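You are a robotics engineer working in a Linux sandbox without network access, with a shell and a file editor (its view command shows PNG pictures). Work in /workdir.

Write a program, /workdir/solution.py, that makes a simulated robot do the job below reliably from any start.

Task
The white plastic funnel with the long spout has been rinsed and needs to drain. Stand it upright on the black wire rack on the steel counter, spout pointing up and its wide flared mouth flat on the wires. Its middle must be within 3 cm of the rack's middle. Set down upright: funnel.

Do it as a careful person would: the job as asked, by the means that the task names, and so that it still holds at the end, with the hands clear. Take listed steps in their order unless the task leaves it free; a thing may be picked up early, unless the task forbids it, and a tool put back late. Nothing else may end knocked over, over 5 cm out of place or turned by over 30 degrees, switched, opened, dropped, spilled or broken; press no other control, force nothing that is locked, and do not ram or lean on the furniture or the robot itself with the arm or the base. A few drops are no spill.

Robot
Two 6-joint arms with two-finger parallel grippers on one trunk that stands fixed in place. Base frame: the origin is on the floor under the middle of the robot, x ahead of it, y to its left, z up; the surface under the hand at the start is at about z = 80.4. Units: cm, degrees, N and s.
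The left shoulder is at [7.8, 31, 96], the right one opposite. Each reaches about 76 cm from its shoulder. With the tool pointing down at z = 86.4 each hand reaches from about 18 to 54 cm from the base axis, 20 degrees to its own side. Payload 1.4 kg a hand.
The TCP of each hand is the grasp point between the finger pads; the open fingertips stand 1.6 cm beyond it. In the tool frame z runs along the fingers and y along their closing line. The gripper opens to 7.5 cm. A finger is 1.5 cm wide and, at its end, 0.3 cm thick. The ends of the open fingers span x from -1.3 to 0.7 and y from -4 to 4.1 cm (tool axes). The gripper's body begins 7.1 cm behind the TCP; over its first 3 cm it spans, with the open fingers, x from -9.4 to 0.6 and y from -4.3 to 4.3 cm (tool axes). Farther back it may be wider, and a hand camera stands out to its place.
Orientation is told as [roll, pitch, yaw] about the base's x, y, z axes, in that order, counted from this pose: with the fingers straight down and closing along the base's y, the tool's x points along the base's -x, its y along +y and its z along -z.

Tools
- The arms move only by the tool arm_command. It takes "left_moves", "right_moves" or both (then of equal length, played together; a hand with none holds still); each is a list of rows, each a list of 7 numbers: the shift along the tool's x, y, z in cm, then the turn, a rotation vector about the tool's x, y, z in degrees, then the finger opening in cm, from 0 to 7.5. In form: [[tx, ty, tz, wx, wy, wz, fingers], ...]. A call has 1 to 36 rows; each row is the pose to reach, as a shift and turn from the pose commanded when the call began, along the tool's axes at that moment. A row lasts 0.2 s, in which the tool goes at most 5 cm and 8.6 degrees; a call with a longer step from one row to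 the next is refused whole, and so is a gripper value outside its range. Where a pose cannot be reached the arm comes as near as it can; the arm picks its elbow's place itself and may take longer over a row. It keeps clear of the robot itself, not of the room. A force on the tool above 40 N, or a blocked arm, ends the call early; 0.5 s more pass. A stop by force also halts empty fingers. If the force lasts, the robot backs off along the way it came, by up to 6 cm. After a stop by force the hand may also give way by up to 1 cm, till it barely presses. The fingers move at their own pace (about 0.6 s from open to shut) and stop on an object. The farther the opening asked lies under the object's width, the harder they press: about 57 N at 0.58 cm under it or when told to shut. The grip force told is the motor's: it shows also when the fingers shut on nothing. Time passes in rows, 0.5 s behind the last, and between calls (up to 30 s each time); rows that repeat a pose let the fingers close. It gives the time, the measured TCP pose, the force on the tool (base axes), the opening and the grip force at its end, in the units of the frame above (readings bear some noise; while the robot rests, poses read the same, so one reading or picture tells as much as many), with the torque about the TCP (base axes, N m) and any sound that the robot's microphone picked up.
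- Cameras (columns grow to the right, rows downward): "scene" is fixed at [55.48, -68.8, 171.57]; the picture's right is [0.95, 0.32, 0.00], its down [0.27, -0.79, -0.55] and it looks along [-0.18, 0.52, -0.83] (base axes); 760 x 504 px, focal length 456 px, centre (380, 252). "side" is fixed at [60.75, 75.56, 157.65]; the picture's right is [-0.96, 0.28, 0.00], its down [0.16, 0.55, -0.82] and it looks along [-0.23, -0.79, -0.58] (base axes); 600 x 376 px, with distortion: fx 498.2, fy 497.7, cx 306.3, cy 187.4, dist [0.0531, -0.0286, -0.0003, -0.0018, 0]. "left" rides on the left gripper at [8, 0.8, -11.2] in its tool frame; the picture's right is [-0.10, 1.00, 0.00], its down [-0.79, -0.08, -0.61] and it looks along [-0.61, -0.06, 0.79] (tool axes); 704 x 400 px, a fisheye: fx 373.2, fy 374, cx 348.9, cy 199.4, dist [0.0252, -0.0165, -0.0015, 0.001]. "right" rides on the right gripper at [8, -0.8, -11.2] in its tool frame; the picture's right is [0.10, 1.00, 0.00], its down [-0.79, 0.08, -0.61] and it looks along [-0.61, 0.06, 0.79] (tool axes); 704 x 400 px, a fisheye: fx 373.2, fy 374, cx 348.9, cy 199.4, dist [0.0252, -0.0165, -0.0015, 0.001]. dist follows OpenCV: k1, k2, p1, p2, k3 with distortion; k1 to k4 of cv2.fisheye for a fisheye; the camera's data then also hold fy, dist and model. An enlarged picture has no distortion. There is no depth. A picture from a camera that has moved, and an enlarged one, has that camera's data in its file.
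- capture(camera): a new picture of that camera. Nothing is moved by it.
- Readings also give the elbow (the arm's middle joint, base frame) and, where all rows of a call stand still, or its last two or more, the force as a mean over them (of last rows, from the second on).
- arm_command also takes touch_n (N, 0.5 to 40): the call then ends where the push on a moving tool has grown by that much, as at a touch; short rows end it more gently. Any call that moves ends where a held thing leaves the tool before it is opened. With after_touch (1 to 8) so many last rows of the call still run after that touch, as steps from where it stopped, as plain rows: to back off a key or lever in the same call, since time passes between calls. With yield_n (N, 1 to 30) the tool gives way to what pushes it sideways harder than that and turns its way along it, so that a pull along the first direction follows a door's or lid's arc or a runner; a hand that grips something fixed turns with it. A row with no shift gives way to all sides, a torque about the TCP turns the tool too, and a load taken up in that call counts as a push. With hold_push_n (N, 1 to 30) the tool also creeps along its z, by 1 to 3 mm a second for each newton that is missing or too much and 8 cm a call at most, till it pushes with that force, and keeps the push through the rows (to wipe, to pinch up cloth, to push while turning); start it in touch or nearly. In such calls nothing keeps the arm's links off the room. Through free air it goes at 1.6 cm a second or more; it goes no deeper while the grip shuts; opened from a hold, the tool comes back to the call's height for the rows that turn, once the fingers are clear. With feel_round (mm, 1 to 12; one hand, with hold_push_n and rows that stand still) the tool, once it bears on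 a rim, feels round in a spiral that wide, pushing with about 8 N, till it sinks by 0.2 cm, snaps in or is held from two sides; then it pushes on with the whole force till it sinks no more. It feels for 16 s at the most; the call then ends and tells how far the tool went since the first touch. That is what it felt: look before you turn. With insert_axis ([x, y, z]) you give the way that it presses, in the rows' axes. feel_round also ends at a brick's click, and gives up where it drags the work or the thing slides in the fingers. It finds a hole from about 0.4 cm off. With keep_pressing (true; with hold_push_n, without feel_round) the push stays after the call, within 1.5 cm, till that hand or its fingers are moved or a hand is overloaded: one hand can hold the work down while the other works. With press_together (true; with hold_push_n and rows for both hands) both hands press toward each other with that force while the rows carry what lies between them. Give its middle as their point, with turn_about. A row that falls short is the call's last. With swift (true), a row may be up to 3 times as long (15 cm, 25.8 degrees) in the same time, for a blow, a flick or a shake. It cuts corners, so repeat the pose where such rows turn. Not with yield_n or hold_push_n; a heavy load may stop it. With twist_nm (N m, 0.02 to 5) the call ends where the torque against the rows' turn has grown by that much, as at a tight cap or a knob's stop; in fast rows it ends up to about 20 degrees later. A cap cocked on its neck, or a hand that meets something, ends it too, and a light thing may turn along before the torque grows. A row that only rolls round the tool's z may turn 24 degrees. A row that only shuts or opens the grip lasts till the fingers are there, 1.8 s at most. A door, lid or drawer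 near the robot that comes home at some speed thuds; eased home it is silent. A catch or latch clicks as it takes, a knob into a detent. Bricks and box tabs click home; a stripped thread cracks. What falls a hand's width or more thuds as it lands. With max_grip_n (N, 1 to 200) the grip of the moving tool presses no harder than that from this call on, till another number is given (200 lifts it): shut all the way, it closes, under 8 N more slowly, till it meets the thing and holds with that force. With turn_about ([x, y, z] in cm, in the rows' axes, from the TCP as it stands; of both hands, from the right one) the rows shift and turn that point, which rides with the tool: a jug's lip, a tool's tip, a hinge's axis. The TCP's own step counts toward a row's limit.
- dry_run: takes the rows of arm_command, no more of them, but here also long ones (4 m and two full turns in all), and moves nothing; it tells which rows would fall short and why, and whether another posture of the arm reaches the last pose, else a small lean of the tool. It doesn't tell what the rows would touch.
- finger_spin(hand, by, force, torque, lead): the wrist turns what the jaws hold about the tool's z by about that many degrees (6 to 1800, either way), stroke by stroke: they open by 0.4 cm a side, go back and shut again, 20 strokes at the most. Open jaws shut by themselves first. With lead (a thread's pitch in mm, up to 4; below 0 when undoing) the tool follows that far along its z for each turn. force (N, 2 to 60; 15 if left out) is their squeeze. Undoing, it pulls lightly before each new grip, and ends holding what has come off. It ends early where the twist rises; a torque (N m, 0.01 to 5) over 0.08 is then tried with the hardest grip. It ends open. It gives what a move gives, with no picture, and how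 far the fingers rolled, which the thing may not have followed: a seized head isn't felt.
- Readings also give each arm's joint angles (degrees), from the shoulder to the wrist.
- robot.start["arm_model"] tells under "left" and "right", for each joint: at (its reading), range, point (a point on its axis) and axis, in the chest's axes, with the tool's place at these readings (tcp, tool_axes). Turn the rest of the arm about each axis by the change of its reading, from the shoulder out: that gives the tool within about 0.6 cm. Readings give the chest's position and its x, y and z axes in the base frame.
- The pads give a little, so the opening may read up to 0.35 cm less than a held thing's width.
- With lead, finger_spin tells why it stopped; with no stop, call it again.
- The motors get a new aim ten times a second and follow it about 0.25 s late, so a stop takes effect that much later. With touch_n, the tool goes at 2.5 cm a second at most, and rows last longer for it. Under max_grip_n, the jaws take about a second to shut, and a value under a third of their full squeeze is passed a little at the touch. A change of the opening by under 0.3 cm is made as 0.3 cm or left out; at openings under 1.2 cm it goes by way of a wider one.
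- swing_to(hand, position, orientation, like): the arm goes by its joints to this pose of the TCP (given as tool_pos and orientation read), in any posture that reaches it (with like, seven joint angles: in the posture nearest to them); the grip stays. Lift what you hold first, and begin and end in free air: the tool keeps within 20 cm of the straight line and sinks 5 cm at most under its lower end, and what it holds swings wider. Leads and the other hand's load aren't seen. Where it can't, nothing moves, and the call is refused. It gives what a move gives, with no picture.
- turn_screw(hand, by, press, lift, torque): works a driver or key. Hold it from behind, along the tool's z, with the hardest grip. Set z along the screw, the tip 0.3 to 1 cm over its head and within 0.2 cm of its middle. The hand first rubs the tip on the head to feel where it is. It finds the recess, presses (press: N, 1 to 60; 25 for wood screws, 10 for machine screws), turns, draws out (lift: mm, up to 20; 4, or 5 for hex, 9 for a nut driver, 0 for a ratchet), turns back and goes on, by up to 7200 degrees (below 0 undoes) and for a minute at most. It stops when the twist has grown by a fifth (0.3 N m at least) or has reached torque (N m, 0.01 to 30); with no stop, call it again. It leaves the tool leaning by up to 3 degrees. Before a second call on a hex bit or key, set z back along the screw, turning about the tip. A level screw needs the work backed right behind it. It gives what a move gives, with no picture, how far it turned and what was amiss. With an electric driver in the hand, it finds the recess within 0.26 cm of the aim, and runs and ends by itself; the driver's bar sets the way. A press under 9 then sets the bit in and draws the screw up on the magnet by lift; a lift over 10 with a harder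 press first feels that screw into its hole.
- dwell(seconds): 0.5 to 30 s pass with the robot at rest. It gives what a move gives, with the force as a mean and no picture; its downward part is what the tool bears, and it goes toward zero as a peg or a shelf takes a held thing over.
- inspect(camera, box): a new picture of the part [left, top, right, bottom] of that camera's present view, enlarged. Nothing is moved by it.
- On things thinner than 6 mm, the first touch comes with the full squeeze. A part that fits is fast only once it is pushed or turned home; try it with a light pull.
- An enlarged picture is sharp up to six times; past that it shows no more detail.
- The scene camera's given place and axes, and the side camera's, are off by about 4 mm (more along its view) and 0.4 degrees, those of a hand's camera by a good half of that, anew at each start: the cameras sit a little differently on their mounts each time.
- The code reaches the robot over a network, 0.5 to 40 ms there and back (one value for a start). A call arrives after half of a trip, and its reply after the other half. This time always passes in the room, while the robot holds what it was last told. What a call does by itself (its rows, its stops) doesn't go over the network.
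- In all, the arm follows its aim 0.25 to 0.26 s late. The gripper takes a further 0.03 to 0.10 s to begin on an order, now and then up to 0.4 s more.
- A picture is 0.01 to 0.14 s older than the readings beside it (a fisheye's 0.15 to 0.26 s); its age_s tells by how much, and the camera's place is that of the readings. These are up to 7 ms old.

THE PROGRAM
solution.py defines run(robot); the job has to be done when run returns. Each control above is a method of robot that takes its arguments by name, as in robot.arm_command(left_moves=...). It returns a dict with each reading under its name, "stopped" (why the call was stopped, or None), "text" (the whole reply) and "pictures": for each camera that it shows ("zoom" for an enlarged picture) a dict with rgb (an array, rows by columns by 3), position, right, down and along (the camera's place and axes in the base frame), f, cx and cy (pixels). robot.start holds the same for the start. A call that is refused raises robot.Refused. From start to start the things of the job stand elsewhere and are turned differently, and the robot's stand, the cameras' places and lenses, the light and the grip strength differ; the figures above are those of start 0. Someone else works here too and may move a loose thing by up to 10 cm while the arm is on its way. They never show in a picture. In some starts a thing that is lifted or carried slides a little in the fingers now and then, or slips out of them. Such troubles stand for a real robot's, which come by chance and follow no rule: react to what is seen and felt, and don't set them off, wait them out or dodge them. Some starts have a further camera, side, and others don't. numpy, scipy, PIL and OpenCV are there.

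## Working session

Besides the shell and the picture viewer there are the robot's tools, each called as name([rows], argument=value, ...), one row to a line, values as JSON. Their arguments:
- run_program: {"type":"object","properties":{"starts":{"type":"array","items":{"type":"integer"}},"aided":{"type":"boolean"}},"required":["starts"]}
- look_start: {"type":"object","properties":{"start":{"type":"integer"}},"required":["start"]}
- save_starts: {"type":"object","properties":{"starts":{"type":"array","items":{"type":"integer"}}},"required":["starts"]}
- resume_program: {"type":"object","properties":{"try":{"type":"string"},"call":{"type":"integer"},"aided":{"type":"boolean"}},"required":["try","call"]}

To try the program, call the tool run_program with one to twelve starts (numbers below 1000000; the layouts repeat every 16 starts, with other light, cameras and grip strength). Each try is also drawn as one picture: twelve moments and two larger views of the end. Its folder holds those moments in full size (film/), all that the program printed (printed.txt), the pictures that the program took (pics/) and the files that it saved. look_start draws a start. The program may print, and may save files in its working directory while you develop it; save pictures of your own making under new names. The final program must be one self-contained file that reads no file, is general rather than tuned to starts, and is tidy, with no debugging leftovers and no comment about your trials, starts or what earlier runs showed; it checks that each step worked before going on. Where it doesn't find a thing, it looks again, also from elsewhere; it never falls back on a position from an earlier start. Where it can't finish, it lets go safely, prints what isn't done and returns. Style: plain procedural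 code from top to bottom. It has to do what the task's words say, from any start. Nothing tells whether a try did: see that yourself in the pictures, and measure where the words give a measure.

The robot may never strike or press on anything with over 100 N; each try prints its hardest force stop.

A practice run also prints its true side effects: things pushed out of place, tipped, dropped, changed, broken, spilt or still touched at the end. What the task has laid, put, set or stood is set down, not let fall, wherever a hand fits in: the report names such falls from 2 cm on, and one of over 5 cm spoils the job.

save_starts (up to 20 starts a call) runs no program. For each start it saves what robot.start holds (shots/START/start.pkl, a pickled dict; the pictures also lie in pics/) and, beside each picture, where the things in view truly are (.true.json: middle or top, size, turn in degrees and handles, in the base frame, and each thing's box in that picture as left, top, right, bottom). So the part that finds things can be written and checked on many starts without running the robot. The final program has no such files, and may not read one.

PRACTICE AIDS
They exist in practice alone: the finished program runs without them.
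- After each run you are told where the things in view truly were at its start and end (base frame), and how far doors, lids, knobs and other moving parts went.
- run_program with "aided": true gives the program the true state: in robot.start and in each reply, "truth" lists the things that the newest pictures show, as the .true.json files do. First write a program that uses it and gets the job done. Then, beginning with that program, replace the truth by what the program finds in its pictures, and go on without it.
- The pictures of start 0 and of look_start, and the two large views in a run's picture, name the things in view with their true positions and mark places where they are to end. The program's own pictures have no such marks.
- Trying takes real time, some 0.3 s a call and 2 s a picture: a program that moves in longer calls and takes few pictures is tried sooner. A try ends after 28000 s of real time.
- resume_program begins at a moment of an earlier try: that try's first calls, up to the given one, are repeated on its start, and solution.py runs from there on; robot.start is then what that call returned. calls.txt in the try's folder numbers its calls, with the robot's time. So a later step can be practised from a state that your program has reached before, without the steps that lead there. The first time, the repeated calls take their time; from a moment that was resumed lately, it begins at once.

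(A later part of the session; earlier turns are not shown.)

run_program(starts=[338,339,340,341,342,343,344,345,346,347,348,349])

```text
start 338: the program ran to its end; ended at 79 s after 36 calls; force stops 0; side effects: none; picture: runs/040_start338/film.png
truly, at the start (base frame, cm): stuffing funnel middle [52.0, 28.0, 90.0], turned -90.0 degrees; cooling rack middle [53.0, -8.9, 81.3], turned -74.0 degrees; steel mixing bowl middle [52.0, 28.0, 84.9], turned -90.0 degrees
truly, at the end (base frame, cm): stuffing funnel middle [53.1, -9.5, 90.7], turned -128.0 degrees; cooling rack middle [53.0, -8.9, 81.3], turned -74.0 degrees
Done: the funnel stands on its mouth in the middle of the rack.

start 339: the program ran to its end; ended at 83 s after 38 calls; force stops 0; side effects: none; picture: runs/040_start339/film.png
truly, at the start (base frame, cm): stuffing funnel middle [67.0, 8.0, 90.0], turned -90.0 degrees; cooling rack middle [66.0, -33.0, 81.3], turned 67.0 degrees
truly, at the end (base frame, cm): stuffing funnel middle [66.6, -33.7, 90.7], turned -123.0 degrees; cooling rack middle [66.0, -33.0, 81.3], turned 67.0 degrees
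Done: the funnel stands on its mouth in the middle of the rack.

start 340: the program ran to its end; ended at 81 s after 37 calls; force stops 0; side effects: none; picture: runs/040_start340/film.png
truly, at the start (base frame, cm): stuffing funnel middle [52.0, 13.0, 90.0], turned -90.0 degrees; cooling rack middle [59.6, -26.0, 81.3], turned -105.0 degrees; steel mixing bowl middle [52.0, 13.0, 84.9], turned -90.0 degrees
truly, at the end (base frame, cm): stuffing funnel middle [60.3, -26.2, 90.7], turned -127.0 degrees; cooling rack middle [59.6, -26.0, 81.3], turned -105.0 degrees
Done: the funnel stands on its mouth in the middle of the rack.

start 341: the program ran to its end; ended at 87 s after 39 calls; force stops 0; side effects: none; picture: runs/040_start341/film.png
truly, at the start (base frame, cm): stuffing funnel middle [57.0, 23.0, 90.0], turned -90.0 degrees; cooling rack middle [62.0, -19.8, 81.3], turned 19.0 degrees; steel mixing bowl middle [57.0, 23.0, 84.9], turned -90.0 degrees
truly, at the end (base frame, cm): stuffing funnel middle [63.0, -19.5, 90.7], turned -125.0 degrees; cooling rack middle [62.0, -19.8, 81.3], turned 19.0 degrees
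Done: the funnel stands on its mouth in the middle of the rack.

start 342: the program ran to its end; ended at 139 s after 65 calls; force stops 0; side effects: none; picture: runs/040_start342/film.png
truly, at the start (base frame, cm): stuffing funnel middle [67.0, 13.0, 90.0], turned -90.0 degrees; cooling rack middle [60.4, -30.8, 81.3], turned 85.0 degrees
truly, at the end (base frame, cm): stuffing funnel middle [60.9, -30.0, 90.7], turned -130.0 degrees; cooling rack middle [60.4, -30.8, 81.3], turned 85.0 degrees
Done: the funnel stands on its mouth in the middle of the rack.

start 343: the program ran to its end; ended at 83 s after 38 calls; force stops 0; side effects: none; picture: runs/040_start343/film.png
truly, at the start (base frame, cm): stuffing funnel middle [47.0, 23.0, 90.0], turned -90.0 degrees; cooling rack middle [58.1, -18.3, 81.3], turned 137.0 degrees; steel mixing bowl middle [47.0, 23.0, 84.9], turned -90.0 degrees; bench scraper middle [46.8, -52.8, 81.6], turned 176.0 degrees
truly, at the end (base frame, cm): stuffing funnel middle [58.6, -18.3, 90.7], turned -120.0 degrees; cooling rack middle [58.1, -18.3, 81.3], turned 137.0 degrees
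Done: the funnel stands on its mouth in the middle of the rack.

start 344: the program ran to its end; ended at 78 s after 36 calls; force stops 0; side effects: none; picture: runs/040_start344/film.png
truly, at the start (base frame, cm): stuffing funnel middle [47.0, 13.0, 90.0], turned -90.0 degrees; cooling rack middle [40.1, -19.2, 81.3], turned 97.0 degrees; steel mixing bowl middle [47.0, 13.0, 84.9], turned -90.0 degrees
truly, at the end (base frame, cm): stuffing funnel middle [40.6, -19.4, 90.7], turned -122.0 degrees; cooling rack middle [40.1, -19.2, 81.3], turned 97.0 degrees
Done: the funnel stands on its mouth in the middle of the rack.

start 345: the program ran to its end; ended at 82 s after 36 calls; force stops 0; side effects: none; picture: runs/040_start345/film.png
truly, at the start (base frame, cm): stuffing funnel middle [52.0, 28.0, 90.0], turned -90.0 degrees; cooling rack middle [56.1, -10.1, 81.3], turned 150.0 degrees; steel mixing bowl middle [52.0, 28.0, 84.9], turned -90.0 degrees
truly, at the end (base frame, cm): stuffing funnel middle [56.5, -10.5, 90.7], turned -125.0 degrees; cooling rack middle [56.1, -10.1, 81.3], turned 150.0 degrees
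Done: the funnel stands on its mouth in the middle of the rack.

start 346: the program ran to its end; ended at 83 s after 37 calls; force stops 0; side effects: none; picture: runs/040_start346/film.png
truly, at the start (base frame, cm): stuffing funnel middle [57.0, 28.0, 90.0], turned -90.0 degrees; cooling rack middle [62.0, -12.1, 81.3], turned -52.0 degrees; steel mixing bowl middle [57.0, 28.0, 84.9], turned -90.0 degrees
truly, at the end (base frame, cm): stuffing funnel middle [62.3, -13.2, 90.7], turned -124.0 degrees; cooling rack middle [62.0, -12.1, 81.3], turned -52.0 degrees
Done: the funnel stands on its mouth in the middle of the rack.

start 347: the program ran to its end; ended at 80 s after 37 calls; force stops 0; side effects: none; picture: runs/040_start347/film.png
truly, at the start (base frame, cm): stuffing funnel middle [62.0, 13.0, 90.0], turned -90.0 degrees; cooling rack middle [62.2, -25.8, 81.3], turned 98.0 degrees
truly, at the end (base frame, cm): stuffing funnel middle [62.9, -25.8, 90.7], turned -130.0 degrees; cooling rack middle [62.2, -25.8, 81.3], turned 98.0 degrees
Done: the funnel stands on its mouth in the middle of the rack.

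start 348: the program ran to its end; ended at 83 s after 38 calls; force stops 0; side effects: none; picture: runs/040_start348/film.png
truly, at the start (base frame, cm): stuffing funnel middle [57.0, 18.0, 90.0], turned -90.0 degrees; cooling rack middle [50.7, -25.5, 81.3], turned 96.0 degrees; steel mixing bowl middle [57.0, 18.0, 84.9], turned -90.0 degrees
truly, at the end (base frame, cm): stuffing funnel middle [51.2, -25.7, 90.7], turned -128.0 degrees; cooling rack middle [50.7, -25.5, 81.3], turned 96.0 degrees
Done: the funnel stands on its mouth in the middle of the rack.

start 349: the program ran to its end; ended at 81 s after 39 calls; force stops 0; side effects: none; picture: runs/040_start349/film.png
truly, at the start (base frame, cm): stuffing funnel middle [57.0, 28.0, 90.0], turned -90.0 degrees; cooling rack middle [49.7, -10.0, 81.3], turned -90.0 degrees; bench scraper middle [52.4, -47.8, 81.6], turned 176.0 degrees; plastic sheet middle [48.6, -57.5, 79.4], its own corners [[34.9, -41.0, 74.6], [37.8, -71.1, 71.4], [68.1, -73.3, 82.0], [70.9, -43.4, 81.1]], 64% lying open; steel mixing bowl middle [57.0, 28.0, 84.9], turned -90.0 degrees
truly, at the end (base frame, cm): stuffing funnel middle [49.9, -11.0, 90.7], turned -130.0 degrees; cooling rack middle [49.7, -10.0, 81.3], turned -90.0 degrees
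Done: the funnel stands on its mouth in the middle of the rack.
```

```bash
cd /workdir && python3 - <<'E'
import numpy as np
d={338:((53.1,-9.5),(53.0,-8.9)),339:((66.6,-33.7),(66,-33)),340:((60.3,-26.2),(59.6,-26)),341:((63,-19.5),(62,-19.8)),342:((60.9,-30),(60.4,-30.8)),343:((58.6,-18.3),(58.1,-18.3)),344:((40.6,-19.4),(40.1,-19.2)),345:((56.5,-10.5),(56.1,-10.1)),346:((62.3,-13.2),(62,-12.1)),347:((62.9,-25.8),(62.2,-25.8)),348:((51.2,-25.7),(50.7,-25.5)),349:((49.9,-11),(49.7,-10))}
for k,(a,b) in d.items(): print(k, round(float(np.hypot(*np.subtract(a,b))),2))
E
ls runs/040_start342 runs/040_start342/film; cat runs/039_start3*/printed.txt | sort | uniq -c
python3 - <<'E'
from PIL import Image
im=Image.open('/workdir/runs/040_start342/film.png'); print(im.size)
E
```

```text
338 0.61
339 0.92
340 0.73
341 1.04
342 0.94
343 0.5
344 0.54
345 0.57
346 1.14
347 0.7
348 0.54
349 1.02
runs/040_start342:
calls.txt
film
film.png
pics
printed.txt
solution.py

runs/040_start342/film:
00_0s.png
01_16s.png
02_26s.png
03_48s.png
04_57s.png
05_68s.png
06_83s.png
07_93s.png
08_109s.png
09_121s.png
10_138s.png
11_139s.png
     12 Done: the funnel stands on its mouth in the middle of the rack.
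      7 The fingers have lost their hold on the funnel; taking it again.
      2 The spout isn't seen where it was; looking again.
(1280, 1000)
```

View /workdir/runs/040_start342/film.png

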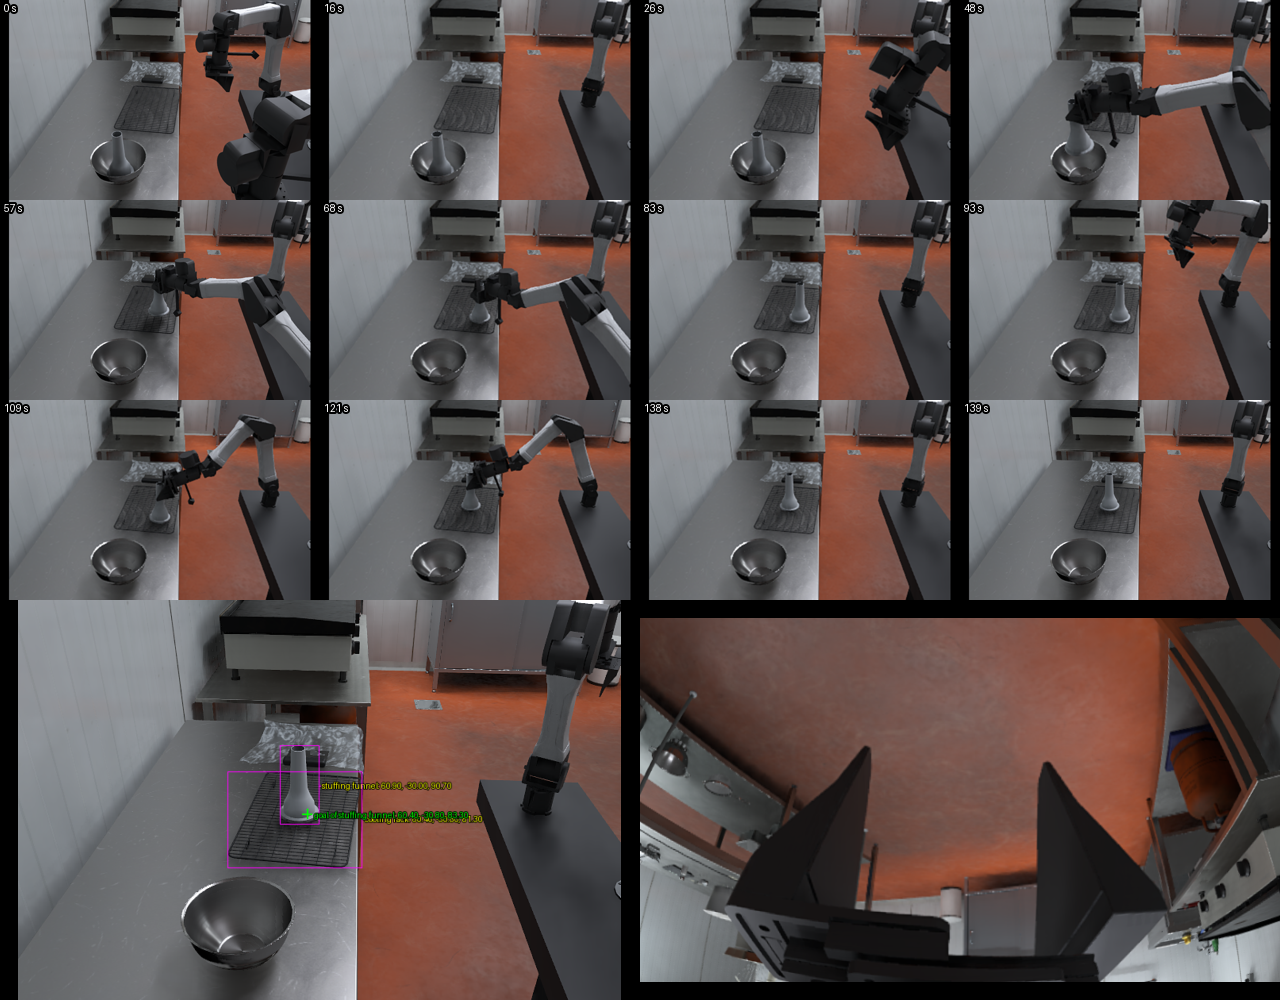

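View /workdir/runs/040_start349/film.png

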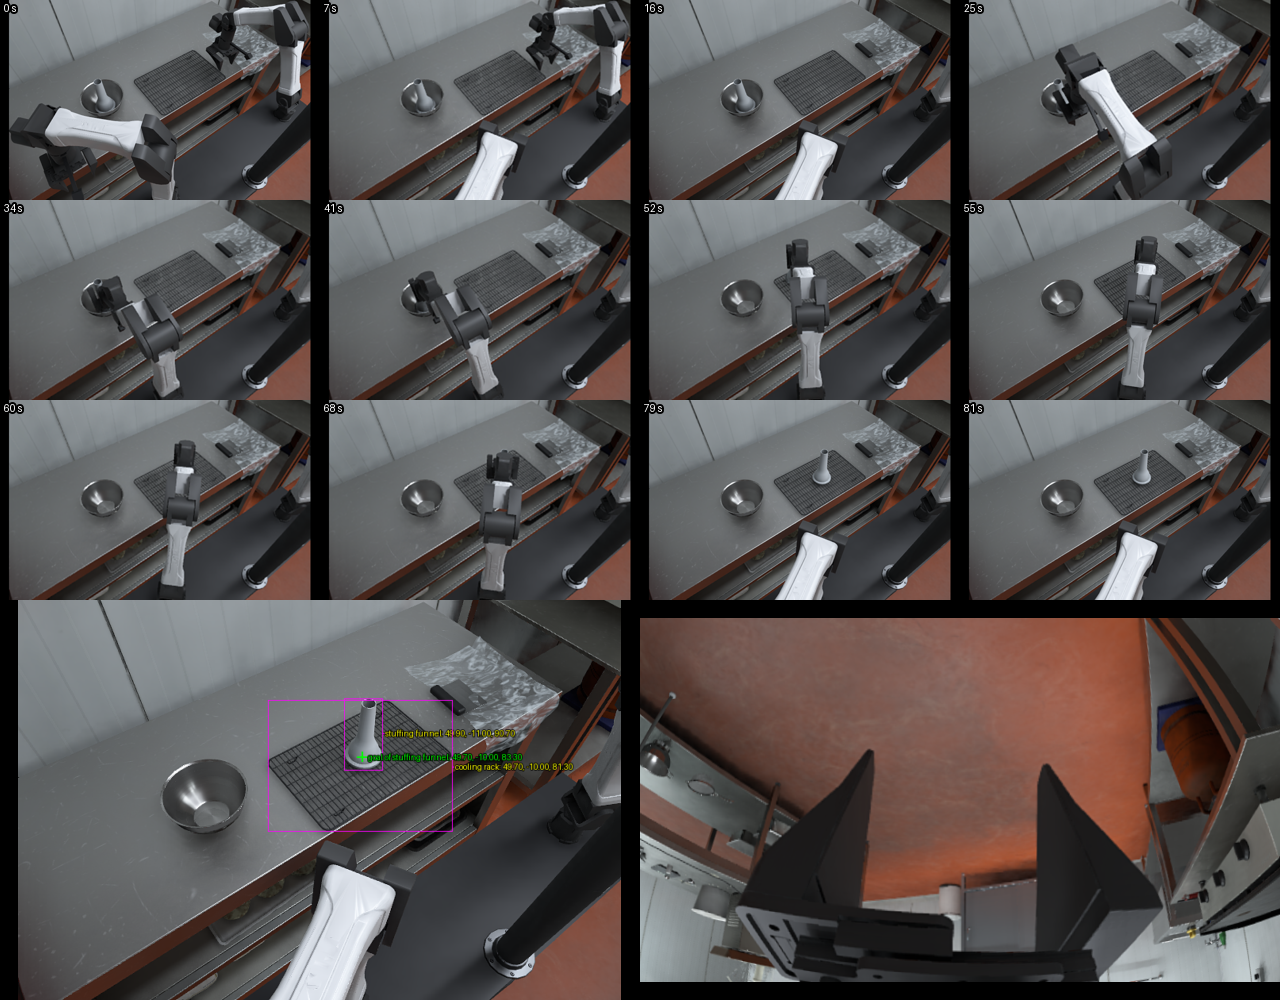

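```bash
cd /workdir && md5sum solution.py runs/039_start326/solution.py runs/040_start349/solution.py && grep -c "lost their hold" runs/039_start3*/printed.txt runs/040_start3*/printed.txt | grep -v ':0'; grep -nE "open\(|imwrite|pickle|truth|import " solution.py
```

```text
76ef26e7524d5e44a4f55e54dd68ccc9  solution.py
76ef26e7524d5e44a4f55e54dd68ccc9  runs/039_start326/solution.py
76ef26e7524d5e44a4f55e54dd68ccc9  runs/040_start349/solution.py
runs/039_start328/printed.txt:2
runs/039_start331/printed.txt:1
runs/039_start335/printed.txt:1
runs/039_start336/printed.txt:2
runs/039_start337/printed.txt:1
7:import cv2
8:import numpy as np
9:from scipy.ndimage import maximum_filter1d, uniform_filter1d
10:from scipy.spatial.transform import Rotation
```

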